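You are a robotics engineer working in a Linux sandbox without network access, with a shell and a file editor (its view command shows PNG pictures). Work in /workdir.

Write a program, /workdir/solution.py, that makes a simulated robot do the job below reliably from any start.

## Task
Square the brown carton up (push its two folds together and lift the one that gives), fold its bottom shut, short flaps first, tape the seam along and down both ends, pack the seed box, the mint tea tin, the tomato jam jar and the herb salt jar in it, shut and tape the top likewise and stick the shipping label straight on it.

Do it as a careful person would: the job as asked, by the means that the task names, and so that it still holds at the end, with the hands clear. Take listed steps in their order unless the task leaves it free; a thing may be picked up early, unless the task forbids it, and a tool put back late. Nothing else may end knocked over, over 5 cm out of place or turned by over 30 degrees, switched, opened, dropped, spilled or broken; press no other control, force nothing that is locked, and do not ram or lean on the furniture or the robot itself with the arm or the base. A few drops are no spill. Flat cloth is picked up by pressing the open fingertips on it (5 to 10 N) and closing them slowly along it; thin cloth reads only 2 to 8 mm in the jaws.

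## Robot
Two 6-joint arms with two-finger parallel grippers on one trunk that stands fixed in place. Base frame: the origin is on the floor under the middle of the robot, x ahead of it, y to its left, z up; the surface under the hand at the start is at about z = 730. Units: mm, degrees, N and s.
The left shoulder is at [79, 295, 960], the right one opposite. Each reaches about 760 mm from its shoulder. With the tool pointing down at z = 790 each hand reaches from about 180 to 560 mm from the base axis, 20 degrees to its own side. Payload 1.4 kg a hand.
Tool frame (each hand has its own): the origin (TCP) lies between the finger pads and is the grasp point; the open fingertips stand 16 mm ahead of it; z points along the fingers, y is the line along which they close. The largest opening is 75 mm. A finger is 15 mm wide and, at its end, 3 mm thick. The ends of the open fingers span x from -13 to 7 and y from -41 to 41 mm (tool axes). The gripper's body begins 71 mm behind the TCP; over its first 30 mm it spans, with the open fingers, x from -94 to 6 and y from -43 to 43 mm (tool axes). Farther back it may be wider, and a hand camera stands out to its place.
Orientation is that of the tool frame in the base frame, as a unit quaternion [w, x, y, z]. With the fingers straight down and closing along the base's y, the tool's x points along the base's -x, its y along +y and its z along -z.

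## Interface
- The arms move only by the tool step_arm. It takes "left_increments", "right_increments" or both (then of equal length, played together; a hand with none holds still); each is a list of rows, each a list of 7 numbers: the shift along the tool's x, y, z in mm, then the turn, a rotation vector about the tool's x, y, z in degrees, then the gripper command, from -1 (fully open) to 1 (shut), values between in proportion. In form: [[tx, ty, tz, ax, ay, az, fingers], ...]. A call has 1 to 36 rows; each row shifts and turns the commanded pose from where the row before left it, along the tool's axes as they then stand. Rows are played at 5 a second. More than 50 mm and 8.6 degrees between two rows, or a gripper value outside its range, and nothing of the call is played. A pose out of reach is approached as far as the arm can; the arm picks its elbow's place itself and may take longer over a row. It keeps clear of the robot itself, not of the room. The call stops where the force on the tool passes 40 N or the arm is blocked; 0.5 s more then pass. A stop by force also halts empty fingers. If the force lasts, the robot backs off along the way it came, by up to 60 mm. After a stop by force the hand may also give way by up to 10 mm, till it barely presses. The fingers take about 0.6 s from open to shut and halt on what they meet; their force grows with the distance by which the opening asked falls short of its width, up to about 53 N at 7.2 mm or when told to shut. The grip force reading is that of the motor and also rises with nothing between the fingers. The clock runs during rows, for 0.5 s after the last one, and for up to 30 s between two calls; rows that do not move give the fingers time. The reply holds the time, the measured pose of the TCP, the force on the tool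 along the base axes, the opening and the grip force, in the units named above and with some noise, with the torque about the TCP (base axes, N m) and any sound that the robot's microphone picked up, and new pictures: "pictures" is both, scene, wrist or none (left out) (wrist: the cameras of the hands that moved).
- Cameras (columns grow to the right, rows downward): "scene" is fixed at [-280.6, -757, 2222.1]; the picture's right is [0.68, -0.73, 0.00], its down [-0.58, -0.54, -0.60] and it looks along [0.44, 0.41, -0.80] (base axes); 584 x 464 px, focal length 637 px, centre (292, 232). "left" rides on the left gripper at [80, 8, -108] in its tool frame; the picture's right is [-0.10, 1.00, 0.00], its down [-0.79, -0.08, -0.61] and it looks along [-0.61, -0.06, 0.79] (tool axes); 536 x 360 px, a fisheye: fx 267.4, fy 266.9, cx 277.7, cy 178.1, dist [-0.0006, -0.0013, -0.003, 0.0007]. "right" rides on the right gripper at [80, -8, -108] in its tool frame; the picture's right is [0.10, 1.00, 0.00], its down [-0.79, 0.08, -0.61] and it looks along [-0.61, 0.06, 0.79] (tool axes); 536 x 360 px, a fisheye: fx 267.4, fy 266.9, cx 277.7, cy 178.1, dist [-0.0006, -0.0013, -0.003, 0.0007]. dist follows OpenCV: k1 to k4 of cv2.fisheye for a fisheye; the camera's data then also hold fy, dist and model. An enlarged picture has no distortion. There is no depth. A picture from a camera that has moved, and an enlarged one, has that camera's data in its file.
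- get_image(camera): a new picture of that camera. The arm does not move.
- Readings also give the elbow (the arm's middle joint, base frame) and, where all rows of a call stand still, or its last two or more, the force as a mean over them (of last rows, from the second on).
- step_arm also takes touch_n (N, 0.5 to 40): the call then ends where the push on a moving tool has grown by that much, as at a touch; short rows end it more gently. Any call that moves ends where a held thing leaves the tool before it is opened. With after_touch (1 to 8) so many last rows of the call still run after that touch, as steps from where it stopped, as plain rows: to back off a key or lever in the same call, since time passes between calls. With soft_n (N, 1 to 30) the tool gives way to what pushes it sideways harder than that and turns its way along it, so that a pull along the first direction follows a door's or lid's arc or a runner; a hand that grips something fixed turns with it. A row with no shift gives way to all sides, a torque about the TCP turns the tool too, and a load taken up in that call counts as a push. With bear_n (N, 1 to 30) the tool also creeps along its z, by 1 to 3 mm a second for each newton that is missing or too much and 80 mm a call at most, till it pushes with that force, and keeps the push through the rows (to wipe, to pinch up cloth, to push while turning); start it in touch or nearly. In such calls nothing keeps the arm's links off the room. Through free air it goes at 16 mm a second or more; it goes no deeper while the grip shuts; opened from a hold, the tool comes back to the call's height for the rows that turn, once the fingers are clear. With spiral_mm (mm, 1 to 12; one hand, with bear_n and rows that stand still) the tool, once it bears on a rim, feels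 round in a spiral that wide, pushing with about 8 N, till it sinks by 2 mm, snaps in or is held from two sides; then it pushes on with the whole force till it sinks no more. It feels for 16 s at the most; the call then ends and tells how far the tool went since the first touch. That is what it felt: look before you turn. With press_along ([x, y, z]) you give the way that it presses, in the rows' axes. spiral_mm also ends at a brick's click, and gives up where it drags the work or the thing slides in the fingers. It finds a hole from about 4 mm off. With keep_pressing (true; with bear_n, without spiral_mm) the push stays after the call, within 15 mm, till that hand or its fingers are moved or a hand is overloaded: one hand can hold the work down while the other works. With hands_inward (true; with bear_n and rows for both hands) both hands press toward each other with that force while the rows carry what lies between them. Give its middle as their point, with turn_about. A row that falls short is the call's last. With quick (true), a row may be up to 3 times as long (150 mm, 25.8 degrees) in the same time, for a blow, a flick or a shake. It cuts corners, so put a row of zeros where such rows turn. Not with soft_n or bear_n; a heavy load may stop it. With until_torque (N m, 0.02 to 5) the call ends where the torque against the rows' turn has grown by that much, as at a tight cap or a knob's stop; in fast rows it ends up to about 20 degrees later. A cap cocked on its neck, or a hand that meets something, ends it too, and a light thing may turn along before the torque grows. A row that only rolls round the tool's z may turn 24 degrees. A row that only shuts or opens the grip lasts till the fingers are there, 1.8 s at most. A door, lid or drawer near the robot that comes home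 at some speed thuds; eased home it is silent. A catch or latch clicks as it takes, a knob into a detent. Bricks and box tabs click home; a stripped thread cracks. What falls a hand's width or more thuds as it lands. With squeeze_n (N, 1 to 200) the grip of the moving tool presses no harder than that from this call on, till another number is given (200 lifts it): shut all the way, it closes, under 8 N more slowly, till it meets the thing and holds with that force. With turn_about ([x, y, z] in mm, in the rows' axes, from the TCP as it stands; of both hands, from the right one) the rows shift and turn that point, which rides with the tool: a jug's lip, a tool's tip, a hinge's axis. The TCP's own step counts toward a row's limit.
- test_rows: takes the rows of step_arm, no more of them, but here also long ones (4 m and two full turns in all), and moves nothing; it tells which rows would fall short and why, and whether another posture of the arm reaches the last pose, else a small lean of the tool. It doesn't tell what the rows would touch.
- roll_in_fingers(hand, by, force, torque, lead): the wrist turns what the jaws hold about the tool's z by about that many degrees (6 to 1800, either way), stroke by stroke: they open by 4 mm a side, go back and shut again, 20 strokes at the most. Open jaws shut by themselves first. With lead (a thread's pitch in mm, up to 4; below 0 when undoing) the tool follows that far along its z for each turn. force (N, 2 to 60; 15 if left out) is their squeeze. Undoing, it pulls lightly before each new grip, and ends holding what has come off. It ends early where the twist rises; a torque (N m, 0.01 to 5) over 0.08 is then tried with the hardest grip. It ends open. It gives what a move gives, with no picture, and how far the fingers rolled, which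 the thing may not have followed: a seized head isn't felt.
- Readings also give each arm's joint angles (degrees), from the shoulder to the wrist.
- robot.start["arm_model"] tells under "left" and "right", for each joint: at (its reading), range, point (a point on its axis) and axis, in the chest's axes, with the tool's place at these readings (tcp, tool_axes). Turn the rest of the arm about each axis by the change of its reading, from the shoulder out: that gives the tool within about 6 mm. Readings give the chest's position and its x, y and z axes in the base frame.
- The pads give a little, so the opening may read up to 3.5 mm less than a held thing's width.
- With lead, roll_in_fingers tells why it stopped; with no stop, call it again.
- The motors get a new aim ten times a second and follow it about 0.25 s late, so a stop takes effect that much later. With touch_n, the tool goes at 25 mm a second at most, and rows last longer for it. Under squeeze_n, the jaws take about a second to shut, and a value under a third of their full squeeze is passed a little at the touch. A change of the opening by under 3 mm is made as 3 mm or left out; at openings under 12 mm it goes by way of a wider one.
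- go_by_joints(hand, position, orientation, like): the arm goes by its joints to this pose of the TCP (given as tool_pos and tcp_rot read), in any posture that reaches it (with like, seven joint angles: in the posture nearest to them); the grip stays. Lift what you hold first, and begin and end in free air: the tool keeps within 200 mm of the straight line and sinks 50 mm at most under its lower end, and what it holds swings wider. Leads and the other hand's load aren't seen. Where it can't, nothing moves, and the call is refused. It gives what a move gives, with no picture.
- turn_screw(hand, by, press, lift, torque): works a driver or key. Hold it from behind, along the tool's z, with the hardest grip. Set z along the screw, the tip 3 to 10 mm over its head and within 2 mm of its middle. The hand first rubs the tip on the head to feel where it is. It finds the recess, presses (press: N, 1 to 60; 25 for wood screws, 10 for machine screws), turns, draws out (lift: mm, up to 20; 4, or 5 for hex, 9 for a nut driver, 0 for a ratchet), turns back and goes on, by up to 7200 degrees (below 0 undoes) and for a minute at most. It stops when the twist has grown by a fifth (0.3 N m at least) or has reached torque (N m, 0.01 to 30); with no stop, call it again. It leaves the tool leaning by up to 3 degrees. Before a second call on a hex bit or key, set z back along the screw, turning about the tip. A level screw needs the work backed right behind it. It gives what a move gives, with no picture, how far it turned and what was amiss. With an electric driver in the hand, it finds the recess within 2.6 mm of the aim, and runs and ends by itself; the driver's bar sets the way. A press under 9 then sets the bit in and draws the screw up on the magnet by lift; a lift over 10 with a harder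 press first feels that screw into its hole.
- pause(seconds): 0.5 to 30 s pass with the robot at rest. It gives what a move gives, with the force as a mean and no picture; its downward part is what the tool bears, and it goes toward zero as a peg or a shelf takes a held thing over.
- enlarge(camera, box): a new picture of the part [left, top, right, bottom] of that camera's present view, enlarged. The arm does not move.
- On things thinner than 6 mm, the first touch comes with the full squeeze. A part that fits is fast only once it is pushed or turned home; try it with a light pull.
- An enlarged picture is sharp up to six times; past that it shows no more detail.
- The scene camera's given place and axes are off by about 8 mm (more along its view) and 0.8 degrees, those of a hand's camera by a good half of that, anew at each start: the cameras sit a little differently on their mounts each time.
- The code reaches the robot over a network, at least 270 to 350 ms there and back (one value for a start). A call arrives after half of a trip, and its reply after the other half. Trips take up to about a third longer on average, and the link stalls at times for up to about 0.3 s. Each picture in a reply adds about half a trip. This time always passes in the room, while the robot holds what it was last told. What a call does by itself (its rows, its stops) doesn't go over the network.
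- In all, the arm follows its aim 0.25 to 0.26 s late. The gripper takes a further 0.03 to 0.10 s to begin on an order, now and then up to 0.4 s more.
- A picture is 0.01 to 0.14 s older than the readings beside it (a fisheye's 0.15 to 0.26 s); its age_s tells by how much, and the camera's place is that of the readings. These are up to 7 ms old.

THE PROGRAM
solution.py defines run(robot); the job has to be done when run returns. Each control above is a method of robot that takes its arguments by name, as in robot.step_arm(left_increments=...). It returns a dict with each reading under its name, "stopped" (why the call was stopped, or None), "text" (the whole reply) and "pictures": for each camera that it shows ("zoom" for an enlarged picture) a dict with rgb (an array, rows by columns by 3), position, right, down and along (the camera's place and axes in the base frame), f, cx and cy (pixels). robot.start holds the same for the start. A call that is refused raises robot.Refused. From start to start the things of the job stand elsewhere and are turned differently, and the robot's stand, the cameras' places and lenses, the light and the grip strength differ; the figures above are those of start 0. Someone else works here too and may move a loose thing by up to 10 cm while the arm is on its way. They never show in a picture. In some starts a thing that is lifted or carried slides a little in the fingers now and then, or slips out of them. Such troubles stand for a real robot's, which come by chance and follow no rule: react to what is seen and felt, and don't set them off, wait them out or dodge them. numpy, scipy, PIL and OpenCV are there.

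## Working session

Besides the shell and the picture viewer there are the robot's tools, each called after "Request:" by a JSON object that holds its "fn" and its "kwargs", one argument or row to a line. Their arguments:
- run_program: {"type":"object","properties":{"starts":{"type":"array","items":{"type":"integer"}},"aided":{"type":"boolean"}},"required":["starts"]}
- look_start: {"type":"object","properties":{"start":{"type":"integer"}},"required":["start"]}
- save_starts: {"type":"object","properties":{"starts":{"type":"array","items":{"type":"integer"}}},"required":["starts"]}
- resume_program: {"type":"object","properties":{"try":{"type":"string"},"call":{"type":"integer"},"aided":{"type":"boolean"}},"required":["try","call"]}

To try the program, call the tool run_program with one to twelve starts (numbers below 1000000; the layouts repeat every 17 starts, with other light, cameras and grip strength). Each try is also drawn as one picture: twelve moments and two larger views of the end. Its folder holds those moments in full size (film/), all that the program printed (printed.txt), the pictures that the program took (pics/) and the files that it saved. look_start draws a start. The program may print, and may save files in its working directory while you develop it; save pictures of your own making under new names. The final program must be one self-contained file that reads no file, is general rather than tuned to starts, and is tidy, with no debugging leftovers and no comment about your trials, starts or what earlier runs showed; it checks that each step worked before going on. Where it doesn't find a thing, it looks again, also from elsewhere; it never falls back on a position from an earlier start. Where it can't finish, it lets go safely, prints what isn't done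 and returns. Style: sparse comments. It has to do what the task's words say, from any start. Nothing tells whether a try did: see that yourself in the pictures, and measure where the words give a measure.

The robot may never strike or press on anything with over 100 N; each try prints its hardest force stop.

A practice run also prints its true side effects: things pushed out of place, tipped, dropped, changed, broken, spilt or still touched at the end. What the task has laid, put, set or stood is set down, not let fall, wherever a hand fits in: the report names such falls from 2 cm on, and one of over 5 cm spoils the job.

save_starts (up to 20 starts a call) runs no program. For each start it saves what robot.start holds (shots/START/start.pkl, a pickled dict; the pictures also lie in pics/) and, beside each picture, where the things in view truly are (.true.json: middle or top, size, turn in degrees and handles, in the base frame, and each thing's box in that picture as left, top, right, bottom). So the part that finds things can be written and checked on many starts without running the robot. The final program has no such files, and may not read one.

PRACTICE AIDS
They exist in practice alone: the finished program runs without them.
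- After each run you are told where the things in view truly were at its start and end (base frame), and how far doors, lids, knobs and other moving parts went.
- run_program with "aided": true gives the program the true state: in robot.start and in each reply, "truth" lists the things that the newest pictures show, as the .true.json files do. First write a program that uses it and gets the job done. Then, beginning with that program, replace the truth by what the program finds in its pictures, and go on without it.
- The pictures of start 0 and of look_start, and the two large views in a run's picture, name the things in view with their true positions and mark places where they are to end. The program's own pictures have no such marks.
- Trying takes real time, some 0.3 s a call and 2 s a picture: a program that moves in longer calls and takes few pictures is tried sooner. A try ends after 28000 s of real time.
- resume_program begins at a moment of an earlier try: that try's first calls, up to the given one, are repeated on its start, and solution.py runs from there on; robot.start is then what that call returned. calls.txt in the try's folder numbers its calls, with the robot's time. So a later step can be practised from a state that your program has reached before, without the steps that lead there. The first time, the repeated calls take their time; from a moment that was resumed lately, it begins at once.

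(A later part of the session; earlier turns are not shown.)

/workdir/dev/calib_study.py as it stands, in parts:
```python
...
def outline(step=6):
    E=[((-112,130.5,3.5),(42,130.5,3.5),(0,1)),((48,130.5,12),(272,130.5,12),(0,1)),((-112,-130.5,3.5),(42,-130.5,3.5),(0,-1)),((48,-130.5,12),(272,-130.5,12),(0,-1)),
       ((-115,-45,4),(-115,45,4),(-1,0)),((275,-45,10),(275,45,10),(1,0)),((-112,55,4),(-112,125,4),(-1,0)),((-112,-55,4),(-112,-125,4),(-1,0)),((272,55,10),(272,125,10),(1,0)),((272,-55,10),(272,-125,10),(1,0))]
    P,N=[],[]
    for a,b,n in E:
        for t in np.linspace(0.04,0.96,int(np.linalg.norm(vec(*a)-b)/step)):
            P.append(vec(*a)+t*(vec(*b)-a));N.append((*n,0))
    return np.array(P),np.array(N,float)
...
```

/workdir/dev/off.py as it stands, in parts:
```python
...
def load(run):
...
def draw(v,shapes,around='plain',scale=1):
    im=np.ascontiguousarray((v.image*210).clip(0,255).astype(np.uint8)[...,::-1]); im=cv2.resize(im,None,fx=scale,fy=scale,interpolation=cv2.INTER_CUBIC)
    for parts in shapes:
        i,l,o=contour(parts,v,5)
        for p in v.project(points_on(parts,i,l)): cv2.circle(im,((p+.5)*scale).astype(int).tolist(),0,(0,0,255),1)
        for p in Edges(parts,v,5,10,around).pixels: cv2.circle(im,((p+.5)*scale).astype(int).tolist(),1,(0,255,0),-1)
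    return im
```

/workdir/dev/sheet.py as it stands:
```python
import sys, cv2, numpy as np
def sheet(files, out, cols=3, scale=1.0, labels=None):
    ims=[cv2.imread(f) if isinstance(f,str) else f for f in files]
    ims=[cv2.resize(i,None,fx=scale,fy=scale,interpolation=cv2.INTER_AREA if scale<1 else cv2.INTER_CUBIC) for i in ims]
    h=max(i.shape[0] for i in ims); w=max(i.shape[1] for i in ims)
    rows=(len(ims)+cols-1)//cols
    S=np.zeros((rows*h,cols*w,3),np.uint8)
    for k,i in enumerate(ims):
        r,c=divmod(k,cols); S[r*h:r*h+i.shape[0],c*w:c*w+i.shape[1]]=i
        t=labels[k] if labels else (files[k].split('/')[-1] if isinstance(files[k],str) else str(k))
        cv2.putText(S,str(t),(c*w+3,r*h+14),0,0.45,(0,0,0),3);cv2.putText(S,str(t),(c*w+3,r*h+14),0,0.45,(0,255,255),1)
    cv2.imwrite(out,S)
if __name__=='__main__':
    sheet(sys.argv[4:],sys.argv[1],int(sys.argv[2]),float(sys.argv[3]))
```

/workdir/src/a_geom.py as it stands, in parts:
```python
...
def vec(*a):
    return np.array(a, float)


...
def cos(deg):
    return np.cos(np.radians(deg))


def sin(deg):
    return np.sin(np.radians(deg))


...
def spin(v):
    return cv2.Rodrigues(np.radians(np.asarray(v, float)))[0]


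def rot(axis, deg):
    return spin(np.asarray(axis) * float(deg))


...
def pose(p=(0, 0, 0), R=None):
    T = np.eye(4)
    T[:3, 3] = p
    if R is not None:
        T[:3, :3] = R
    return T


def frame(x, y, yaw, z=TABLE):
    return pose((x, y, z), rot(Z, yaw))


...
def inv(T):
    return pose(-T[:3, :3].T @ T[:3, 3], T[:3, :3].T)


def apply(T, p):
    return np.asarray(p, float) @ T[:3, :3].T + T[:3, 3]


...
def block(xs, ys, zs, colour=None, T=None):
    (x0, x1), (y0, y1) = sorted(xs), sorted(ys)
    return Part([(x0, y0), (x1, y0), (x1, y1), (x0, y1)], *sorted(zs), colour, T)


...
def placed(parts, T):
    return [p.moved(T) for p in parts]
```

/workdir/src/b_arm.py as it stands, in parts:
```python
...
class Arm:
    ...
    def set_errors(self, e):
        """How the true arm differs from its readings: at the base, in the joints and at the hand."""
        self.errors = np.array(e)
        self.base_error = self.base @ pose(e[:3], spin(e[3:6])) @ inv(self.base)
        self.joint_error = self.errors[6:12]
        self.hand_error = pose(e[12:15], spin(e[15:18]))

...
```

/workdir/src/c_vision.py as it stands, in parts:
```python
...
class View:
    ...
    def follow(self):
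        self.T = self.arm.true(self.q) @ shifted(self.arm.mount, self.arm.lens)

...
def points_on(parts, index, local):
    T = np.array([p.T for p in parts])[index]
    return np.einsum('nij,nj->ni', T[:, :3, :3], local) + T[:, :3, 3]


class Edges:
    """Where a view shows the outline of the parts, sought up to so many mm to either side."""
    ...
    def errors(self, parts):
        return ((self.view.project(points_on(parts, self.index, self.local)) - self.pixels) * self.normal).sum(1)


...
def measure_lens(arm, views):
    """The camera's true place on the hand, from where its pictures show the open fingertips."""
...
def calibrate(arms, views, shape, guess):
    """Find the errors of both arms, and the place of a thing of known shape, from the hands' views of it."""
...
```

```bash
cd /workdir; for f in dev/t_tape056.py dev/t_flip057.py dev/t_label059.py; do echo "=== $f"; cat $f; done; cat dev/layouts.py; cat /tmp/dry2.py
```

```text
=== dev/t_tape056.py
FROM='045_start4'
def main(b):
    tip=vec(0,0,16); rol=apply(inv(GR),ROL); B=[150,60,420,330]; k=dict(left=tip,right=tip)
    G0=pose((444,-550,759),rot(Z,5)); T=G0@GR@pose((0,0,0),rot(Z,-22))
    def s(tag,cam='scene',zoom=B,**k):
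        sh(b,tag,**(k or dict(right=rol)));extra(b);r=b.robot.enlarge(camera=cam,box=zoom) if zoom else b.robot.get_image(camera=cam)
        T={t['name']:t for t in r['truth']}; b.T={**getattr(b,'T',{}),**{n.replace('brown carton','c').replace(' flap','').replace(' ','_'):t for n,t in T.items()}}
        print(*[f"{n[13:14]}{vec(*t['centre']).astype(int)}{t.get('tilt','')}" for n,t in T.items() if n in('brown carton left wall','brown carton')])
    def P(h,C,x,z,out=0,F=0):
        sg=SIDE[h]; R=rot(X,-sg*(45 if sg>0 else 32))@rot(Y,-25)@DOWN; c=vec(7,-3*sg,16)
        return want(h,tipat(apply(C,(x,sg*(118.5+out),z)),C[:3,:3]@R,c),C[:3,:3]@vec(0,-sg*F,0),c)
    def both(*A,mm=10,hold=0): b.move(mm=mm,deg=5,hold=hold,**{h:[P(h,*a) for a in A] for h in SIDE})
    b.move(left=shifted(b.cmd['left'],vec(0,10,70)),right=shifted(b.cmd['right'],vec(0,-40,10)),mm=10)
    b.grip['left']=b.grip['right']=1
    b.move(left=shifted(b.cmd['left'],vec(0,130,0)))
    C=pose((401,-167,0),rot(Z,7.5)); D=pose((400,-167,0),rot(Z,36))
    b.by_joints('right',P('right',C,0,960,70))
    both((C,0,880,40),mm=25);both((C,0,875,0),hold=1);both((C,0,875,0,10),hold=1)
    both((C,0,885,0,10),(blend(C,D,.5),0,885,0,10),(D,0,885,0,10),(D,0,875,0,10),(D,0,875,0),(D,0,885,30))
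    b.grip['right']=-1; b.grip['left']=1-2*60/75
    b.move(right=want('right',pose((450,-400,960),DOWN)),left=shifted(b.cmd['left'],vec(-20,30,90)))
    s('turned',zoom=None);C=frame(b,914.5) if b.last['text'] else shifted(D,vec(0,0,914.5)); print(C[:3,3],b.T['c']['yaw']+90)
    c=vec(7,0,16); Q=lambda z,F=None: want('left',tipat(apply(C,(0,70,z)),C[:3,:3]@tool(-90,32),c),F,c)
    b.move(left=Q(70));b.move(left=Q(25),mm=8)
    b.grip['left']=1-2*40/75
    b.move(left=[Q(10,(0,0,-10)),Q(0,(0,0,-21))],mm=6,hold=2);s('shut',left=tip);print(b.T['c_back_bottom']['now'],b.T['c_front_bottom']['now'])
    b.by_joints('right',want('right',shifted(T,vec(0,0,200))))
    b.move(right=[want('right',shifted(T,vec(0,0,40))),want('right',T)],mm=20,hold=2)
    b.play({'right':[b.cmd['right']]*9},grips={'right':[-.6,-.3,-.1,.1,.3,.6,1]});print(b.last['right_width'])
    G=T@inv(GR)
    b.move(right=[gun_cmd(shifted(G,vec(0,0,40))),gun_cmd(shifted(G,vec(20,20,200)))],mm=25)
    b.by_joints('right',gun_cmd(gun_at(C,-210,-10,110)))
    if b.last['right_width']<15: print('dropped'); return
    def go(*P,F=(0,0,0),mm=5,hold=2): b.move(right=[gun_cmd(gun_at(C,*p),C[:3,:3]@F) for p in P],mm=mm,deg=4,hold=hold)
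    go((-150,-55,120),mm=15)
    go((-130.5,-55,120),hold=0);go((-130.5,-55,120),F=(0,6,0))
    go((-130.5,-5,115),F=(0,5,0),hold=0,mm=8)
    b.move(right=[gun_cmd(gun_at(C,-118.5-12*np.cos(a),12*np.sin(a),115-a*10),C[:3,:3]@vec(0,5*np.cos(a),-8*np.sin(a))) for a in np.radians([0,20,45,70,90])],mm=4,hold=2);sh(b,'e0',right=rol);extra(b)
    for y in (-100,-70,-30):
        go((y,12,85),F=(0,0,-9),mm=8,hold=2);print(y,apply(inv(C),apply(real('right',b.at('right')),rol)),vec(*b.last['right_mean force']),end='');extra(b);print()
    b.move(left=Q(45),right=gun_cmd(gun_at(C,-30,12,85),(0,0,-9)),mm=12)
    b.grip['left']=1; c=vec(0,3,16)
    S=lambda z,F=None: want('left',tipat(apply(C,(64,70,z)),C[:3,:3]@tool(-140,52,-90),tip),F,tip)
    b.move(left=S(40));b.move(left=S(2),mm=10,hold=1)
    b.move(left=S(2,(0,0,-14)),right=gun_cmd(gun_at(C,-30,12,85),(0,0,-8)),mm=8,hold=1)
    go((40,12,70),F=(0,2,-8),mm=10,hold=0);go((100,12,38),F=(0,3,-5),mm=10);sh(b,'edge',right=rol);extra(b)
    z0=apply(real('right',b.at('right')),rol)[2]
    for y in range(108,150,6):
        go((y,12,38),F=(0,3,-5)); print(y,apply(inv(C),apply(real('right',b.at('right')),rol)),end='');extra(b);print()
        if apply(real('right',b.at('right')),rol)[2]<z0-5: break
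    go((130,-8,38),F=(0,-4,-3))
    go((130,-58,38),F=(0,-5,-3));extra(b)
    go((130,-58,54),F=(0,-5,-3));s('54')
    go((165,-50,54),(165,40,80),mm=15,hold=0);extra(b)
    b.move(right=gun_cmd(gun_at(C,-210,40,110)),left=[S(30),S(60)])
    b.grip['left']=-1;b.move(left=want('left',pose(apply(C,(0,290,10)),C[:3,:3]@tool(-90,35))),hold=2); s('far','left',None)
    b.by_joints('right',gun_cmd(shifted(G,vec(20,20,200))))
    b.move(right=[gun_cmd(shifted(G,vec(0,0,30))),gun_cmd(shifted(G,vec(0,0,-1)))],mm=20,hold=2)
    b.jaws('right',60,hold=4)
    b.move(right=want('right',shifted(T,vec(0,0,160))));s('gun',zoom=None)
    C=frame(b,0) if b.last['text'] else D; b.grip['left']=b.grip['right']=1; D=pose((400,-160,0),rot(Z,3)); M=blend(C,D,.5)
    b.by_joints('right',P('right',C,0,960,50)); b.by_joints('left',P('left',C,0,900,50))
    both((C,0,880,30),mm=25);both((C,0,875,0),hold=1);both((C,0,875,0,10),hold=1)
    both((C,0,885,0,10),(M,0,885,0,10),(D,0,885,0,10),(D,0,875,0,10),(D,0,875,0),(D,0,875,20));s('back',**k)
    D=frame(b,0) if b.last['text'] else D
    both((D,-50,849,20),(D,-50,849,0),hold=1);both((D,-50,849,0,11),hold=2)
    both((D,-40,880,0,11),hold=1);s('up',**k)
    both((D,-15,915,0,11),(D,-5,925,0,11),hold=1);s('up',**k)
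    both((D,-5,863,0,11),hold=2);s('dn',**k)
    both((D,-5,863,0),(D,-5,863,20),(D,-27,813,20))
    both((D,-27,813,0),hold=1);both((D,-27,813,0,11),hold=2)
    both((D,-15,845,0,11),(D,0,868,0,11),hold=1);s('up',**k)
    both((D,0,824,0,11),hold=2);s('dn',**k)
    both((D,0,824,0),(D,0,825,25),(D,0,900,60));box(b)
=== dev/t_flip057.py
FROM='056_start4'
def main(b):
    tip=vec(0,0,16); rol=apply(inv(GR),ROL); B=[150,60,420,330]; k=dict(left=tip,right=tip)
    G0=pose((444,-550,759),rot(Z,5)); T=G0@GR@pose((0,0,0),rot(Z,-22))
    def s(tag,cam='scene',zoom=B,**k):
        sh(b,tag,**(k or dict(right=rol)));extra(b);r=b.robot.enlarge(camera=cam,box=zoom) if zoom else b.robot.get_image(camera=cam)
        T={t['name']:t for t in r['truth']}; b.T={**getattr(b,'T',{}),**{n.replace('brown carton','c').replace(' flap','').replace(' ','_'):t for n,t in T.items()}}
        print(*[f"{n[13:14]}{vec(*t['centre']).astype(int)}{t.get('tilt','')}" for n,t in T.items() if n in('brown carton left wall','brown carton')])
    def P(h,C,x,z,out=0,F=0):
        sg=SIDE[h]; R=rot(Y,0 if sg>0 else -np.interp(np.degrees(np.arctan2(C[1,0],C[0,0])),[0,40],[8,32]))@rot(X,-sg*(45 if sg>0 else 32))@rot(Y,-25)@DOWN; c=vec(7,-3*sg,16)
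        return want(h,tipat(apply(C,(x,sg*(118.5+out),z)),C[:3,:3]@R,c),C[:3,:3]@vec(0,-sg*F,0),c)
    def both(*A,mm=10,hold=0): b.move(mm=mm,deg=5,hold=hold,**{h:[P(h,*a) for a in A] for h in SIDE})
    s('go',zoom=None);D=pose((408,-167,0),rot(Z,40))
    C=D; b.grip['left']=b.grip['right']=1; D=pose((400,-160,0),rot(Z,3)); M=blend(C,D,.5)
    b.by_joints('right',P('right',C,0,960,50)); b.by_joints('left',P('left',C,0,900,50))
    both((C,0,880,30),mm=25);both((C,0,875,0),hold=1);both((C,0,875,0,10),hold=1)
    both((C,0,885,0,10),(M,0,885,0,10),(D,0,885,0,10),(D,0,875,0,10),(D,0,875,0),(D,0,875,20));s('back',**k)
    D=frame(b,0) if b.last['text'] else D
    both((D,-50,849,20),(D,-50,849,0),hold=1);both((D,-50,849,0,11),hold=2)
    both((D,-40,880,0,11),hold=1);s('up',**k)
    both((D,-15,915,0,11),(D,-5,925,0,11),hold=1);s('up',**k)
    both((D,-5,863,0,11),hold=2);s('dn',**k)
    both((D,-5,863,0),(D,-5,863,20),(D,-27,813,20))
    both((D,-27,813,0),hold=1);both((D,-27,813,0,11),hold=2)
    both((D,-15,845,0,11),(D,0,868,0,11),hold=1);s('up',**k)
    both((D,0,824,0,11),hold=2);s('dn',**k)
    both((D,0,824,0),(D,0,825,25),(D,0,900,60));box(b)
=== dev/t_label059.py
FROM='056_start4'
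def main(b):
    tip=vec(0,0,16)
    def s(tag,cam='scene',zoom=None):
        sh(b,tag,left=tip);extra(b);r=b.robot.enlarge(camera=cam,box=zoom) if zoom else b.robot.get_image(camera=cam)
        print(b.last['left_width'],*[(apply(inv(P),t['centre']),t['yaw'],t['tilt']) for t in r['truth'] if t['name']=='shipping label'])
    Lb=pose((545,128,805)); C=pose((408.5,-167.5,914.5),rot(Z,40)); P=C@pose((-40,0,0),rot(Z,-90))
    H=pose((-57+3,0,2),tool(0,63,90))
    def A(F,back=0,d=(0,0,0)): return want('left',F@pose(d)@H@pose((0,0,-back)))
    b.grip['left']=1-2*30/75
    b.move(left=shifted(b.cmd['left'],vec(0,0,60)))
    b.by_joints('left',A(Lb,0,(-40,0,110)))
    b.move(left=A(Lb,0,(-35,0,5)),hold=2);s('pre','left')
    b.move(left=A(Lb,0),mm=8,hold=2);s('in','left')
    b.jaws('left',0,hold=4)
    b.move(left=A(Lb,0,(0,0,40)),mm=5)
    b.move(left=A(Lb,0,(0,0,100)),mm=8,hold=3);s('100','left')
    b.move(left=[A(Lb,0,(-20,0,215)),A(P,0,(18,0,100))],hold=3);s('over','scene',[200,130,380,280])
    for x,z in ((18,55),(9,35),(3,15),(0,2)): b.move(left=A(P,0,(x,0,z)),mm=5,hold=2);s(z,'scene',[200,130,380,280])
    b.grip['left']=1-2*10/75
    b.move(left=A(P,0,(0,0,7)),hold=3);s('open','scene',[200,130,380,280])
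    b.move(left=A(P,0,(-25,0,8)),mm=4,hold=1);s('out','scene',[200,130,380,280])
    b.move(left=A(P,0,(-45,0,40)),mm=8,hold=1);s('out','left')
    b.grip['left']=1-2*40/75
    W=lambda x,z,F=None: want('left',tipat(apply(P,(x,0,z)),P[:3,:3]@tool(0,50),vec(7,0,16)),F,vec(7,0,16))
    b.move(left=W(45,30));b.move(left=[W(45,0),W(45,0,(0,0,-9))],mm=6,hold=1);s('w0','left')
    b.move(left=[W(-48,0,(0,0,-9))],mm=8,hold=1);s('w1','left')
    b.move(left=W(-60,80),hold=2);s('end','left');s('end','scene',[200,130,380,280])
import json,glob,pickle,numpy as np
def truth(s):
    T={}
    for g in glob.glob(f'/workdir/shots/{s}/pics/*.true.json'):
        j=json.load(open(g))
        for t in (j if isinstance(j,list) else j.get('things',[])): T[t['name']]=t
    return T
if __name__=='__main__':
    import cv2
    names=set()
    S=0.36; W,H=430,330
    out=np.full((H*5,W*4,3),255,np.uint8)
    for s in range(17):
        T=truth(s); names|={n for n in T if 'carton' not in n}
        im=np.full((H,W,3),255,np.uint8)
        P=lambda p:(int(W/2-30-p[1]*S),int(H-5-(p[0]-60)*S))
        for n,t in T.items():
            if 'size' not in t or 'inside' in n: continue
            c=np.array(t['centre'][:2]); a=np.radians(t.get('yaw',0)); u=np.array([np.cos(a),np.sin(a)]); v=np.array([-u[1],u[0]]); sx,sy=t['size'][:2]
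            if n=='brown carton': c=c+u*80; sx,sy=390,261
            elif 'carton' in n: continue
            col={'seed':(0,200,220),'mint':(255,0,0),'toma':(0,0,255),'herb':(0,160,0),'brow':(40,80,140),'red ':(0,120,255)}.get(n[:4],(0,0,0))
            cv2.polylines(im,[np.array([P(c+u*i*sx/2+v*j*sy/2) for i,j in((1,1),(1,-1),(-1,-1),(-1,1))])],True,col,1)
        for p in((60,300),(60,-300),(400,-167)): cv2.circle(im,P(p),3,(200,0,200),-1)
        cv2.line(im,P((130,440)),P((130,-440)),(128,128,128),1)
        cv2.putText(im,str(s),(5,20),0,.7,(0,0,0),2); cv2.rectangle(im,(0,0),(W-1,H-1),(180,180,180))
        out[s//4*H:s//4*H+H,s%4*W:s%4*W+W]=im
    cv2.imwrite('/workdir/dev/v/a.png',out); print(names)
    for s in range(17):
        T=truth(s); print(s,[(n,T[n]['centre'],T[n].get('size'),T[n].get('yaw'),T[n].get('tilt')) for n in T if not any(k in n for k in('carton','seed','mint','tomato','herb','gun','label'))])
exec(open('/workdir/solution.py').read())
import os; os.chdir('/tmp')
class Fake:
    Refused=Exception
    def __init__(s,n):
        s.start=pickle.load(open(f'/workdir/shots/{n}/start.pkl','rb')); m=Motion(s); s.T={h:a.read for h,a in m.arms.items()}; s.m=m; s.rows=0
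        s.mount={h:inv(s.T[h])@View(s.start['pictures'][h]).T for h in SIDE}
    def step_arm(s,**k):
        r=dict(s.start)
        for h in SIDE:
            for row in k.get(h+'_increments',[]):
                assert np.linalg.norm(row[:3])<=50 and np.linalg.norm(row[3:6])<=8.6
                s.T[h]=s.T[h]@pose(row[:3],spin(row[3:6])); s.rows+=1
                assert s.m.arms[h].solve(s.T[h])[1]>-0.5,(h,s.m.arms[h].solve(s.T[h]))
            v=np.radians(rotvec(s.T[h][:3,:3])); a=np.linalg.norm(v); r[h+'_tcp_rot']=[np.cos(a/2),*unit(v)*np.sin(a/2)]; r[h+'_tool_pos']=s.T[h][:3,3]
        return r
    def get_image(s,camera):
        p=dict(s.start['pictures'][camera]); T=s.T[camera]@s.mount[camera]; p.update(position=T[:3,3],right=T[:3,0],along=T[:3,2]); return {'pictures':{camera:p}}
for n in map(int,sys.argv[1:]):
    f=Fake(n); run(f); print(n,'rows',f.rows)
```

View /workdir/start0/pics/000_scene.png

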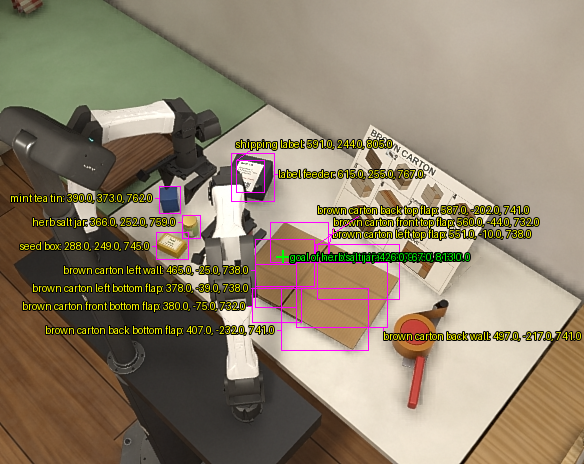

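```bash
cd /workdir; cat > /tmp/c4.py <<'E'
exec(open('/workdir/dev/off.py').read())
j,V,T=load('060_start4')
for n,t in T.items(): print(n,{k:v for k,v in t.items() if k not in('name','box')})
v=V[2]
E
python3 /tmp/c4.py; python3 - <<'E'
import pickle
s,L=pickle.load(open('/workdir/runs/060_start4/log.pkl','rb'))
print({k:(v if k!='pictures' else '') for k,v in s.items() if k not in('truth','arm_model','text')})
print(s['arm_model']['right'])
print([ (n,r['clock']) for n,k,r in L if 'clock' in r][:8])
print(L[1][2].keys(), L[2][2].keys())
E
```

```text
brown carton {'centre': [410.0, -137.0, 732.0], 'size': [230.0, 101.0, 4.0], 'yaw': -90.0, 'tilt': 0, 'foot_top_z': [730.0, 733.0]}
seed box {'centre': [415.0, 60.0, 745.0], 'size': [75.0, 48.0, 30.0], 'yaw': -82.0, 'tilt': 0, 'foot_top_z': [730.0, 760.0]}
brown carton inside {'top': [365.0, -137.0, 813.0], 'size': [218.0, 148.0], 'yaw': -90.0}
mint tea tin {'centre': [280.0, 249.0, 762.0], 'size': [54.0, 54.0, 64.0], 'yaw': 134.0, 'tilt': 0, 'foot_top_z': [730.0, 794.0]}
tomato jam jar {'centre': [281.0, 71.0, 761.0], 'size': [52.0, 52.0, 62.0], 'yaw': -89.0, 'tilt': 0, 'foot_top_z': [730.0, 792.0]}
herb salt jar {'centre': [371.0, 170.0, 759.0], 'size': [46.0, 46.0, 58.0], 'yaw': 123.0, 'tilt': 0, 'foot_top_z': [730.0, 788.0]}
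shipping label {'centre': [545.0, 128.0, 805.0], 'size': [76.0, 114.0, 0.0], 'yaw': -90.0, 'tilt': 0, 'foot_top_z': [804.0, 806.0]}
brown carton left bottom flap {'centre': [323.0, -102.0, 738.0], 'handles': [[290.0, -127.0, 739.0]], 'moves': 'turns', 'axis': [0.0, -1.0, 0.03], 'pivot': [363.0, -102.0, 738.0], 'now': 0.0, 'shut_open': [90.0, 0.0]}
brown carton front bottom flap {'centre': [319.0, -137.0, 732.0], 'handles': [[286.0, -100.0, 732.0]], 'moves': 'turns', 'axis': [0.0, 1.0, 0.0], 'pivot': [359.0, -137.0, 732.0], 'now': 0.0, 'shut_open': [90.0, 0.0]}
brown carton left wall {'centre': [410.0, -102.0, 738.0], 'moves': 'turns', 'axis': [-1.0, 0.0, 0.0], 'pivot': [410.0, -182.0, 739.0], 'now': 2.0, 'shut_open': [90.0, 0.0]}
brown carton back bottom flap {'centre': [319.0, -297.0, 741.0], 'handles': [[287.0, -334.0, 741.0]], 'moves': 'turns', 'axis': [0.0, -1.0, 0.0], 'pivot': [359.0, -297.0, 741.0], 'now': 0.0, 'shut_open': [90.0, 0.0]}
brown carton left top flap {'centre': [497.0, -102.0, 738.0], 'handles': [[530.0, -102.0, 738.0]], 'moves': 'turns', 'axis': [0.0, 1.0, -0.03], 'pivot': [457.0, -102.0, 738.0], 'now': 0.0, 'shut_open': [90.0, 0.0]}
brown carton back wall {'centre': [410.0, -297.0, 741.0], 'moves': 'turns', 'axis': [-1.0, 0.0, 0.0], 'pivot': [410.0, -412.0, 739.0], 'now': 178.0, 'shut_open': [90.0, 0.0]}
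brown carton front top flap {'centre': [501.0, -137.0, 732.0], 'handles': [[534.0, -137.0, 732.0]], 'moves': 'turns', 'axis': [0.0, -1.0, 0.0], 'pivot': [461.0, -137.0, 732.0], 'now': 0.0, 'shut_open': [90.0, 0.0]}
brown carton right bottom flap {'centre': [323.0, -332.0, 735.0], 'handles': [[290.0, -306.0, 734.0]], 'moves': 'turns', 'axis': [0.0, 1.0, -0.03], 'pivot': [363.0, -332.0, 735.0], 'now': -0.0, 'shut_open': [90.0, 0.0]}
brown carton right wall {'centre': [410.0, -332.0, 735.0], 'moves': 'turns', 'axis': [-1.0, 0.0, 0.0], 'pivot': [410.0, -252.0, 733.0], 'now': 2.0, 'shut_open': [90.0, 0.0]}
brown carton back top flap {'centre': [501.0, -297.0, 741.0], 'handles': [[534.0, -297.0, 741.0]], 'moves': 'turns', 'axis': [0.0, 1.0, 0.0], 'pivot': [461.0, -297.0, 741.0], 'now': 0.0, 'shut_open': [90.0, 0.0]}
brown carton right top flap {'centre': [498.0, -332.0, 735.0], 'handles': [[530.0, -332.0, 735.0]], 'moves': 'turns', 'axis': [0.0, -1.0, 0.03], 'pivot': [457.0, -332.0, 735.0], 'now': -0.0, 'shut_open': [90.0, 0.0]}
red tape gun {'centre': [444.0, -550.0, 759.0], 'size': [307.0, 125.0, 58.0], 'yaw': 5.0, 'tilt': 0, 'foot_top_z': [730.0, 788.0], 'handles': [[352.0, -575.0, 759.0]]}
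wooden tray {'centre': [430.0, 546.0, 747.0], 'size': [225.0, 305.0, 35.0], 'yaw': -90.0, 'tilt': 0, 'foot_top_z': [730.0, 765.0]}
label feeder {'centre': [571.0, 128.0, 767.0], 'size': [120.0, 118.0, 75.0], 'yaw': -90.0, 'tilt': 0, 'foot_top_z': [730.0, 805.0]}
{'stopped': None, 'clock': 0.0, 'left_tool_pos': [302.8, 144.7, 962.7], 'left_tcp_rot': [0.003, 0.004, 1.0, -0.001], 'left_force': [-0.5, 0.5, -0.8], 'left_ft_torque': [0.02, -0.02, -0.02], 'left_width': 75.1, 'left_grasp_force': 0.0, 'left_joint angles': [28.6, 11.6, 0.0, 95.7, 72.3, 90.2, 28.0], 'left_elbow': [124.1, 264.9, 1219.0], 'right_tool_pos': [311.3, -122.6, 962.8], 'right_tcp_rot': [0.003, -0.005, 1.0, 0.002], 'right_force': [-1.0, 0.3, 1.2], 'right_ft_torque': [0.02, -0.02, -0.02], 'right_width': 75.1, 'right_grasp_force': 0.0, 'right_joint angles': [31.0, 15.6, 0.0, 90.6, 73.4, 90.0, 30.5], 'right_elbow': [138.0, -252.9, 1214.0], 'chest position': [-0.1, -0.0, 959.9], 'chest axes': [[1.0, 0.0004, 0.0], [-0.0004, 1.0, 0.0], [0.0, 0.0, 1.0]], 'pictures': ''}
{'at': [31.02, 15.6, 0.0, 90.64, 73.39, 89.98, 30.47], 'range': [[-148.0, 173.0], [-88.0, 118.0], [0.0, 0.0], [2.0, 175.0], [-88.0, 88.0], [2.0, 178.0], [-118.0, 118.0]], 'point': [[60.0, -300.0, -40.9], [77.1, -289.7, 0.0], [77.1, -289.7, 0.0], [137.9, -253.1, 254.3], [353.9, -123.2, 243.4], [388.2, -102.6, 169.6], [354.5, -122.8, 134.1]], 'axis': [[0.0, 0.0, 1.0], [-0.5154, 0.8569, 0.0], [0.0, 0.0, 0.0], [-0.5154, 0.8569, 0.0], [-0.5154, 0.8569, 0.0], [-0.8569, -0.5154, -0.0066], [0.0054, 0.0038, -1.0]], 'slides': [False, False, False, False, False, False, False], 'tcp': [311.2, -122.8, 2.9], 'tool_axes': [[-0.9999, -0.0097, -0.0054], [-0.0097, 0.9999, 0.0037], [0.0054, 0.0038, -1.0]]}
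[('step_arm', 2.6), ('step_arm', 6.1), ('step_arm', 9.0), ('step_arm', 12.8), ('step_arm', 17.2), ('step_arm', 22.2), ('step_arm', 25.8), ('step_arm', 30.4)]
dict_keys(['stopped', 'text', 'clock', 'left_tool_pos', 'left_tcp_rot', 'left_force', 'left_mean force', 'left_ft_torque', 'left_width', 'left_grasp_force', 'left_joint angles', 'left_elbow', 'right_tool_pos', 'right_tcp_rot', 'right_force', 'right_mean force', 'right_ft_torque', 'right_width', 'right_grasp_force', 'right_joint angles', 'right_elbow', "right joints allow a turn about the tool's z of", 'chest position', 'chest axes', 'truth', 'pictures']) dict_keys(['stopped', 'text', 'taken', 'truth', 'pictures'])
```

```bash
cd /workdir; cat > src/d_shapes.py <<'E'
# ---------------------------------------------------------------- the things

CARD, FLAP = 3.5, 80.0
WIDE, LONG, HIGH = 80.0, 115.0, 50.5  # half of the carton's inner sizes


def carton(square=90, upper=(0, 0, 0, 0), lower=(0, 0, 0, 0)):
    """The carton about its middle, open along z. Its flaps (front, left, back, right) are folded in by the angles."""
    across, parts = WIDE * vec(sin(square), -cos(square), 0), []
    sides = ((-across, 180), (LONG * Y, 180 - square), (across, 0), (-LONG * Y, -square))
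    for k, (middle, facing) in enumerate(sides):
        S, half, height = pose(middle, rot(Z, facing)), (LONG, WIDE)[k % 2], HIGH - CARD * (k % 2)
        parts.append(block((0, CARD), (-half, half), (-height, height), 'card', S))
        for s, angle in ((1, upper[k]), (-1, lower[k])):
            parts.append(block((0, CARD), (3 - half, half - 3), (0, s * FLAP), 'card', S @ pose(s * height * Z, rot(Y, -s * angle))))
    return parts


def lying(square):
    """The carton on its front wall, about the middle of that wall, with its bottom towards the robot."""
    return placed(carton(square), pose((0, -WIDE * cos(square), CARD + WIDE * sin(square)), rot(Y, -90)))


FLAT = lying(2)


def at(parts):
    """The shape of parts that stand on the table at (x, y, yaw)."""
    return lambda v: placed(parts, frame(*v[:3]))


E
cat > /tmp/c5.py <<'E'
exec(open('/workdir/dev/off.py').read())
for p in FLAT: print(apply(p.T,np.r_[p.outline.mean(0),(p.z0+p.z1)/2]),end='')
print()
for s in (4,2,6,10,13,15):
    j,V,T=load(f'060_start{s}'); t=time.time()
    for a in j.arms.values(): measure_lens(a,[v for v in V if v.arm is a])
    c=T['brown carton']; g=vec(*c['centre'][:2],c['yaw']+90)
    f=calibrate([j.left,j.right],V,at(FLAT),g); 
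    E=[Edges(at(FLAT)(f.values),v,4,10) for v in V]; e=np.concatenate([x.errors(at(FLAT)(f.values)) for x in E])
    print(s,f.values-g,'q %.2f n %d mad %.2f bias %.2f t %.1f'%(f.quality,f.points,1.48*np.median(abs(e)),np.median(e),time.time()-t))
    for a in j.arms.values(): print('   ',a.name[0],a.lens,a.errors)
    pickle.dump(({h:(a.errors,a.lens) for h,a in j.arms.items()},f.values),open(f'/tmp/cal{s}.pkl','wb'))
    if s==2: sheet([draw(v,[at(FLAT)(f.values)],scale=2) for v in (V[0],V[3],V[5],V[10],V[12],V[14])],'/workdir/dev/v/a.png',3,0.6)
E
python3 /tmp/c5.py
```

```text
[-0.   0.   1.7][-90.5   0.    1.8][90.5  0.   1.7][-0.  35.1  4.5][-87.   35.1   4.5][87.  35.1  4.5][   0.  -159.9   10.8][ -90.5 -159.9   10.8][  90.5 -159.9   10.8][   0. -195.    8.][ -87. -195.    8.][  87. -195.    8.]
4 [-5.6 -2.6 -0.9] q 0.79 n 2422 mad 1.45 bias -0.17 t 3.9
    l [4.6 2.5 0.2] [-0.4 -1.  -1.3 -0.8 -1.1 -0.1  1.3  2.3 -0.1 -2.2  1.3  0.3 -1.  -1.9 -5.3 -0.6 -0.2 -2.1]
    r [ 6.9  4.2 -5.5] [ 0.4  1.   4.8 -0.1  0.2 -0.1 -0.6  0.5  1.1 -0.8 -0.   0.3  0.   2.  -4.3  0.  -0.3  3.4]
2 [ 0.  15.9  2.3] q 0.82 n 2736 mad 1.43 bias -0.14 t 4.2
    l [ 4.8  4.4 -4.3] [ 0.4 -1.2  3.3  0.1 -0.4  0.1 -1.9  0.7  1.1  2.2  0.1  0.4 -0.5 -3.4 -2.2 -0.   0.  -2.5]
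    r [ 0.3 -4.7 -2.5] [-0.4  1.2 -0.5  0.  -0.3  0.1  2.   1.3 -1.4 -0.9  0.3 -0.3 -1.7 -1.4 -2.9  0.  -0.2 -1.9]
6 [ 1.8 -4.7 -0.1] q 0.75 n 2533 mad 1.45 bias -0.15 t 4.7
    l [-3.8  3.4  1.7] [-0.3  0.8 -1.2 -1.6 -1.6 -0.1  0.6  3.5 -1.  -2.2  0.5  0.3 -3.1 -2.2 -3.6 -0.  -0.8 -1.5]
    r [-4.4 -3.3  1.2] [ 0.3 -0.8 10.2 -0.1 -0.6 -0.1 -0.2  1.3  2.3 -4.   0.1 -0.1 -2.2  2.3 -4.9  0.4 -0.1 -0.9]
10 [-0.8  6.6  1.1] q 0.81 n 2814 mad 1.52 bias -0.18 t 4.7
    l [5.4 0.4 2.9] [ 0.4 -1.1 -7.5 -1.6 -2.8  0.1 -1.5  4.2 -0.4  3.  -1.4  0.  -4.9  1.2 -4.3  0.   0.1 -0.2]
    r [-11.1  -1.7  10.9] [-0.4  1.1 -3.4  0.4 -0.3  0.1  1.8 -0.6  1.3 -2.4  2.4  0.3 -3.5  1.1 -6.3  0.3  0.3  1.4]
13 [-1.2  3.7  0.3] q 0.65 n 1893 mad 1.41 bias -0.08 t 5.0
    l [ 7.5 -3.8 -1.3] [ -0.2  -5.7 -14.9  -1.   -1.4  -0.1   0.4   1.1  -0.4   1.5   2.3  -0.4  -2.7   3.3  -4.1  -0.2  -0.    4.3]
    r [ 1.3  2.4 -2.4] [ 0.2  5.7  6.7 -0.8 -0.7 -0.  -0.2  1.2  2.1 -3.1 -1.8 -0.1 -2.9 -0.7 -5.4  0.2  0.3 -0.3]
15 [-3.9  2.4  0.4] q 0.78 n 2666 mad 1.39 bias -0.13 t 4.6
    l [-6.3  3.1  9.7] [  0.3  -2.7 -11.2   0.1  -1.4   0.   -0.2   1.2  -0.7   2.3   0.3  -0.1  -1.1  -0.5  -6.5  -0.5  -0.1   0.5]
    r [-1.  -1.9  2.4] [-0.3  2.7  0.2 -0.6 -0.2  0.1  1.  -0.5  1.4 -1.7  1.9  0.4 -1.   3.5 -1.6 -0.1 -0.5  2.8]
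```

View /workdir/dev/v/a.png

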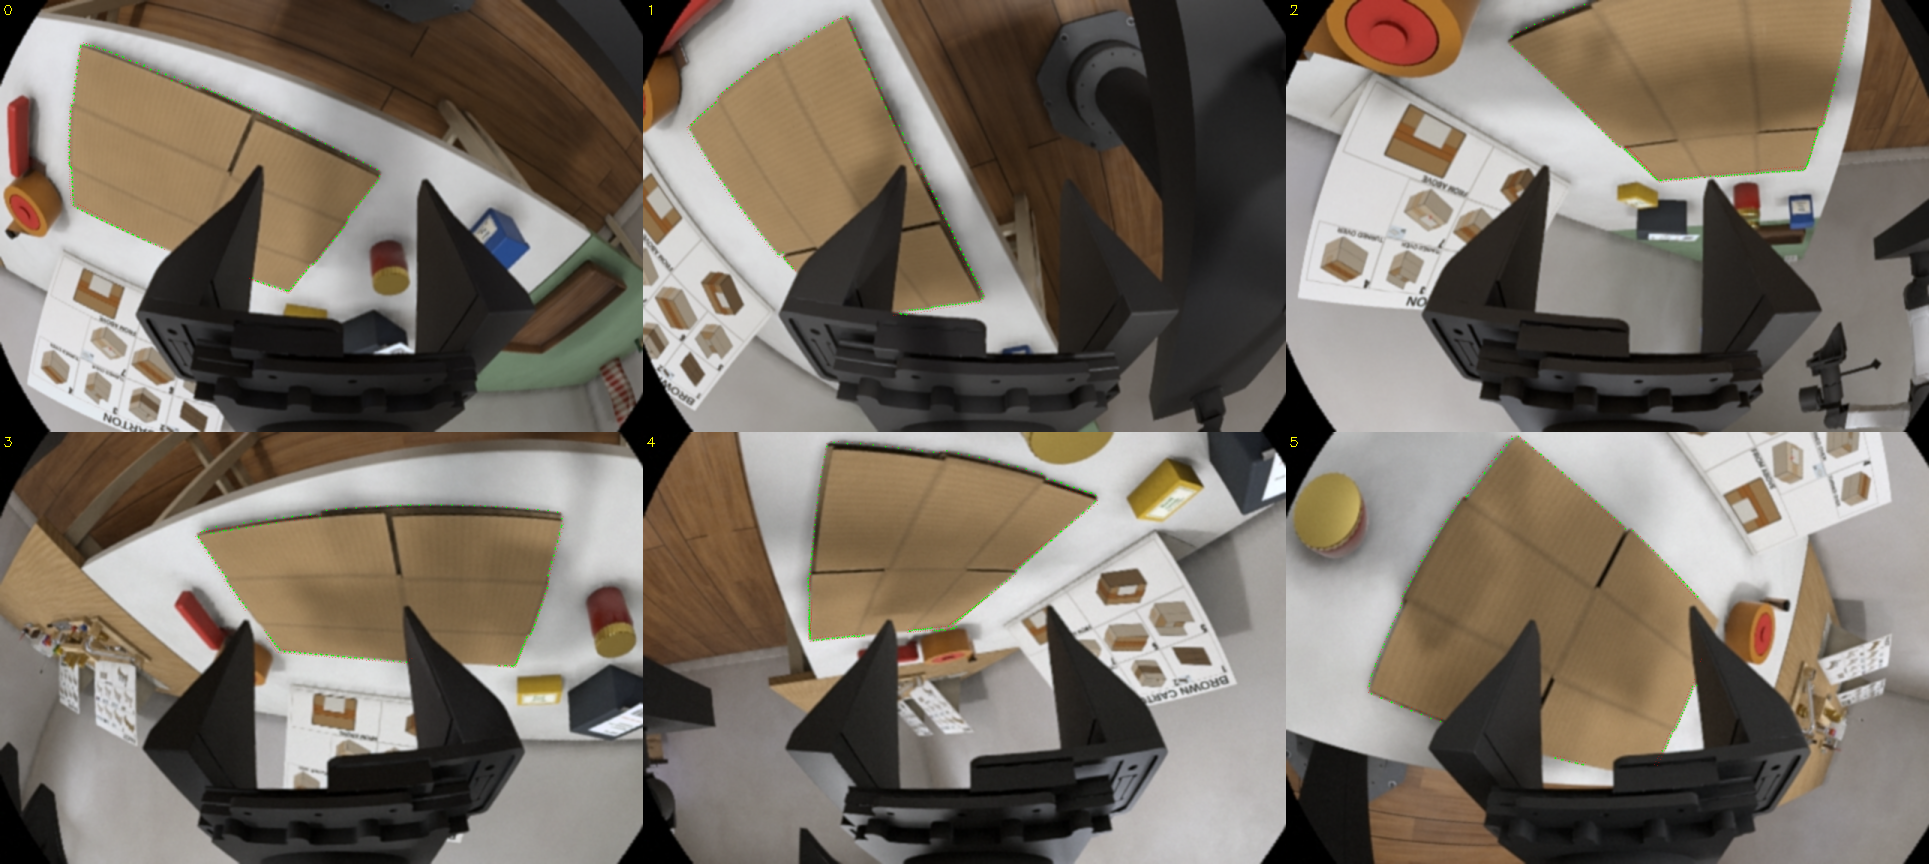

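```bash
cd /workdir; sed -i 's/(LONG \* Y, 180 - square), (across, 0), (-LONG \* Y, -square))/(LONG * Y, square), (across, 0), (-LONG * Y, 180 + square))/' src/d_shapes.py
cat > /tmp/c6.py <<'E'
exec(open('/workdir/dev/off.py').read())
# per-view free pose: residual by part/edge
D=[]
for s in (4,2,6,10,13,15):
    j,V,T=load(f'060_start{s}'); cal,g=pickle.load(open(f'/tmp/cal{s}.pkl','rb'))
    for h,a in j.arms.items(): a.set_errors(cal[h][0]); a.lens=cal[h][1]
    parts=at(FLAT)(g)
    for v in V:
        v.follow(); T0=v.T.copy(); x=np.zeros(6)
        for r in (8,4):
            e=Edges(parts,v,r,6)
            def f(x):
                v.T=T0@pose(x[:3],spin(x[3:])); return np.r_[e.errors(parts),x/vec(20,20,20,5,5,5)]
            x=least_squares(f,x,loss='soft_l1',f_scale=.5).x; f(x)
        er=e.errors(parts)
        if len(er)>100:
            P=points_on(FLAT,e.index,e.local); eye=apply(inv(frame(*g)),v.T[:3,3])
            D+=[(s,i,*p,*eye,r,sc,*px) for i,p,r,sc,px in zip(e.index,P,er,e.scale,e.pixels)]
D=np.array(D); np.save('/tmp/D.npy',D)
print('mad',1.48*np.median(abs(D[:,8])))
for i in range(12):
    d=D[D[:,1]==i]
    for nm,m in (('x+',d[:,2]>126),('x-',d[:,2]<-126),('y+',(abs(d[:,2])<126)&(d[:,3]>100)),('y-',(abs(d[:,2])<126)&(d[:,3]<-260))):
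        for top in (0,1):
            zc=np.median(d[m,4]) if m.any() else 0
            k=d[m]; k=k[(k[:,4]>apply(FLAT[i].T,np.r_[FLAT[i].outline.mean(0),0])[2]+(k[:,3]-FLAT[i].T[1,3])*(-0.035 if i in(3,4,5,9,10,11) else 0))==top]
            if len(k)>60: print(i,nm,'top' if top else 'low',len(k),'px %.2f mm %.2f mad %.2f'%(np.median(k[:,8]),np.median(k[:,8]/k[:,9]),1.48*np.median(abs(k[:,8]-np.median(k[:,8])))))
E
python3 /tmp/c5.py; python3 /tmp/c6.py
```

```text
[-0.   0.   1.7][-90.5   0.    1.8][90.5  0.   1.7][ 0.  35.1  8. ][-87.   35.1   8. ][87.  35.1  8. ][   0.  -159.9   10.8][ -90.5 -159.9   10.8][  90.5 -159.9   10.8][  -0.  -195.     4.5][ -87.  -195.     4.5][  87.  -195.     4.5]
4 [-3.9 -3.1 -0.9] q 0.87 n 2490 mad 1.07 bias -0.11 t 5.1
    l [4.6 2.5 0.2] [-0.4 -0.9 -1.7 -0.9 -1.5 -0.1  1.3  2.7 -0.3 -2.2  1.3  0.3 -0.6 -1.6 -5.2 -0.6 -0.3 -2.1]
    r [ 6.9  4.2 -5.5] [ 0.4  0.9  1.9 -0.2 -0.3 -0.1 -0.7  0.7  1.  -0.7  0.   0.3 -0.6  1.6 -4.8 -0.  -0.1  3.4]
2 [ 1.7 14.9  2.3] q 0.88 n 2793 mad 1.06 bias -0.12 t 4.1
    l [ 4.8  4.4 -4.3] [ 0.4 -1.3  1.4  0.1 -0.5  0.1 -2.   0.4  1.2  2.1 -0.1  0.4 -0.9 -3.2 -1.7 -0.   0.1 -2.4]
    r [ 0.3 -4.7 -2.5] [-0.4  1.3 -2.7 -0.1 -0.7  0.1  2.   1.2 -1.2 -1.1  0.4 -0.3 -1.9 -1.  -2.6  0.1 -0.1 -1.9]
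6 [ 3.7 -5.3 -0.2] q 0.81 n 2581 mad 1.13 bias -0.07 t 4.9
    l [-3.8  3.4  1.7] [-0.3  0.1 -3.  -1.5 -1.8 -0.1  0.6  3.3 -1.  -2.2  0.5  0.3 -3.3 -1.8 -3.6  0.  -0.8 -1.5]
    r [-4.4 -3.3  1.2] [ 0.3 -0.1  7.7 -0.1 -1.  -0.1 -0.4  1.1  2.7 -4.4  0.1 -0.1 -1.8  1.8 -5.1  0.3 -0.2 -0.9]
10 [0.1 6.8 1.3] q 0.87 n 2867 mad 1.13 bias -0.11 t 6.1
    l [5.4 0.4 2.9] [ 0.4 -1.4 -7.1 -1.5 -2.7  0.1 -1.6  3.9 -0.2  2.9 -1.4  0.  -4.2  1.  -4.3 -0.   0.  -0.2]
    r [-11.1  -1.7  10.9] [-0.4  1.4 -5.3  0.2 -0.6  0.1  1.9 -0.9  1.4 -2.4  2.4  0.3 -3.7  1.  -6.6  0.2  0.4  1.3]
13 [-0.3  3.2  0.3] q 0.70 n 1957 mad 1.06 bias -0.08 t 7.7
    l [ 7.5 -3.8 -1.3] [ -0.2  -5.7 -10.6  -1.4  -1.6  -0.1   0.3   2.2  -0.4   0.9   2.3  -0.4  -2.5   3.6  -5.3  -0.2  -0.1   4.3]
    r [ 1.3  2.4 -2.4] [ 0.2  5.7  5.1 -0.9 -0.9 -0.1 -0.2  0.8  2.1 -3.  -1.8 -0.1 -2.8 -0.6 -5.7  0.3  0.2 -0.3]
15 [-2.9  3.4  0.4] q 0.82 n 2645 mad 0.99 bias -0.05 t 5.9
    l [-6.3  3.1  9.7] [ 0.3 -2.4 -7.6  0.  -1.2  0.1 -0.2  1.4 -0.6  2.1  0.4 -0.1 -0.4 -0.2 -5.9 -0.4 -0.2  0.6]
    r [-1.  -1.9  2.4] [-0.3  2.4 -0.5 -0.2 -0.7  0.1  1.1 -0.1  1.7 -2.3  2.   0.4 -1.3  3.9 -2.8 -0.1 -0.4  2.9]
mad 0.8586957005855405
0 y+ low 500 px 0.21 mm 0.22 mad 0.41
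0 y+ top 789 px -0.69 mm -1.08 mad 0.31
1 x- low 1440 px 0.22 mm 0.26 mad 0.50
1 x- top 658 px -0.12 mm -0.17 mad 0.87
1 y+ low 286 px 0.73 mm 0.88 mad 0.51
1 y+ top 416 px -0.59 mm -0.91 mad 0.72
2 x+ low 315 px 0.37 mm 0.38 mad 0.47
2 x+ top 1924 px -0.71 mm -1.17 mad 1.04
2 y+ low 334 px 0.58 mm 0.73 mad 0.54
2 y+ top 582 px -0.34 mm -0.59 mad 0.39
3 y+ low 424 px -0.74 mm -0.89 mad 0.53
3 y+ top 819 px 0.33 mm 0.52 mad 0.47
4 x- top 470 px -0.03 mm -0.04 mad 0.76
4 y+ low 270 px -0.45 mm -0.49 mad 0.38
4 y+ top 479 px 0.68 mm 0.95 mad 0.41
5 x+ top 1766 px 0.34 mm 0.54 mad 0.24
5 y+ low 318 px -0.46 mm -0.54 mad 0.40
5 y+ top 646 px 0.65 mm 1.11 mad 0.34
6 y- low 73 px -0.56 mm -0.71 mad 0.50
6 y- top 1090 px 0.72 mm 1.29 mad 0.34
7 x- low 1676 px 0.01 mm 0.01 mad 1.21
7 x- top 977 px 0.21 mm 0.34 mad 0.35
7 y- low 72 px -0.18 mm -0.21 mad 0.38
7 y- top 838 px 0.71 mm 1.16 mad 0.33
8 x+ low 332 px 0.21 mm 0.31 mad 0.89
8 x+ top 2842 px 0.11 mm 0.18 mad 0.20
8 y- low 87 px -0.41 mm -0.53 mad 0.50
8 y- top 854 px 0.87 mm 1.62 mad 0.37
9 y- low 74 px 0.02 mm 0.02 mad 0.39
9 y- top 976 px -0.78 mm -1.35 mad 0.25
10 x- low 1310 px -0.74 mm -1.04 mad 1.07
10 x- top 182 px -2.11 mm -4.19 mad 0.67
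10 y- low 77 px 0.44 mm 0.50 mad 0.67
10 y- top 879 px -0.89 mm -1.51 mad 0.39
11 x+ low 260 px -1.27 mm -1.95 mad 0.54
11 x+ top 441 px -2.48 mm -4.94 mad 0.67
11 y- low 90 px 0.70 mm 0.76 mad 0.60
11 y- top 921 px -0.60 mm -1.17 mad 0.51
```

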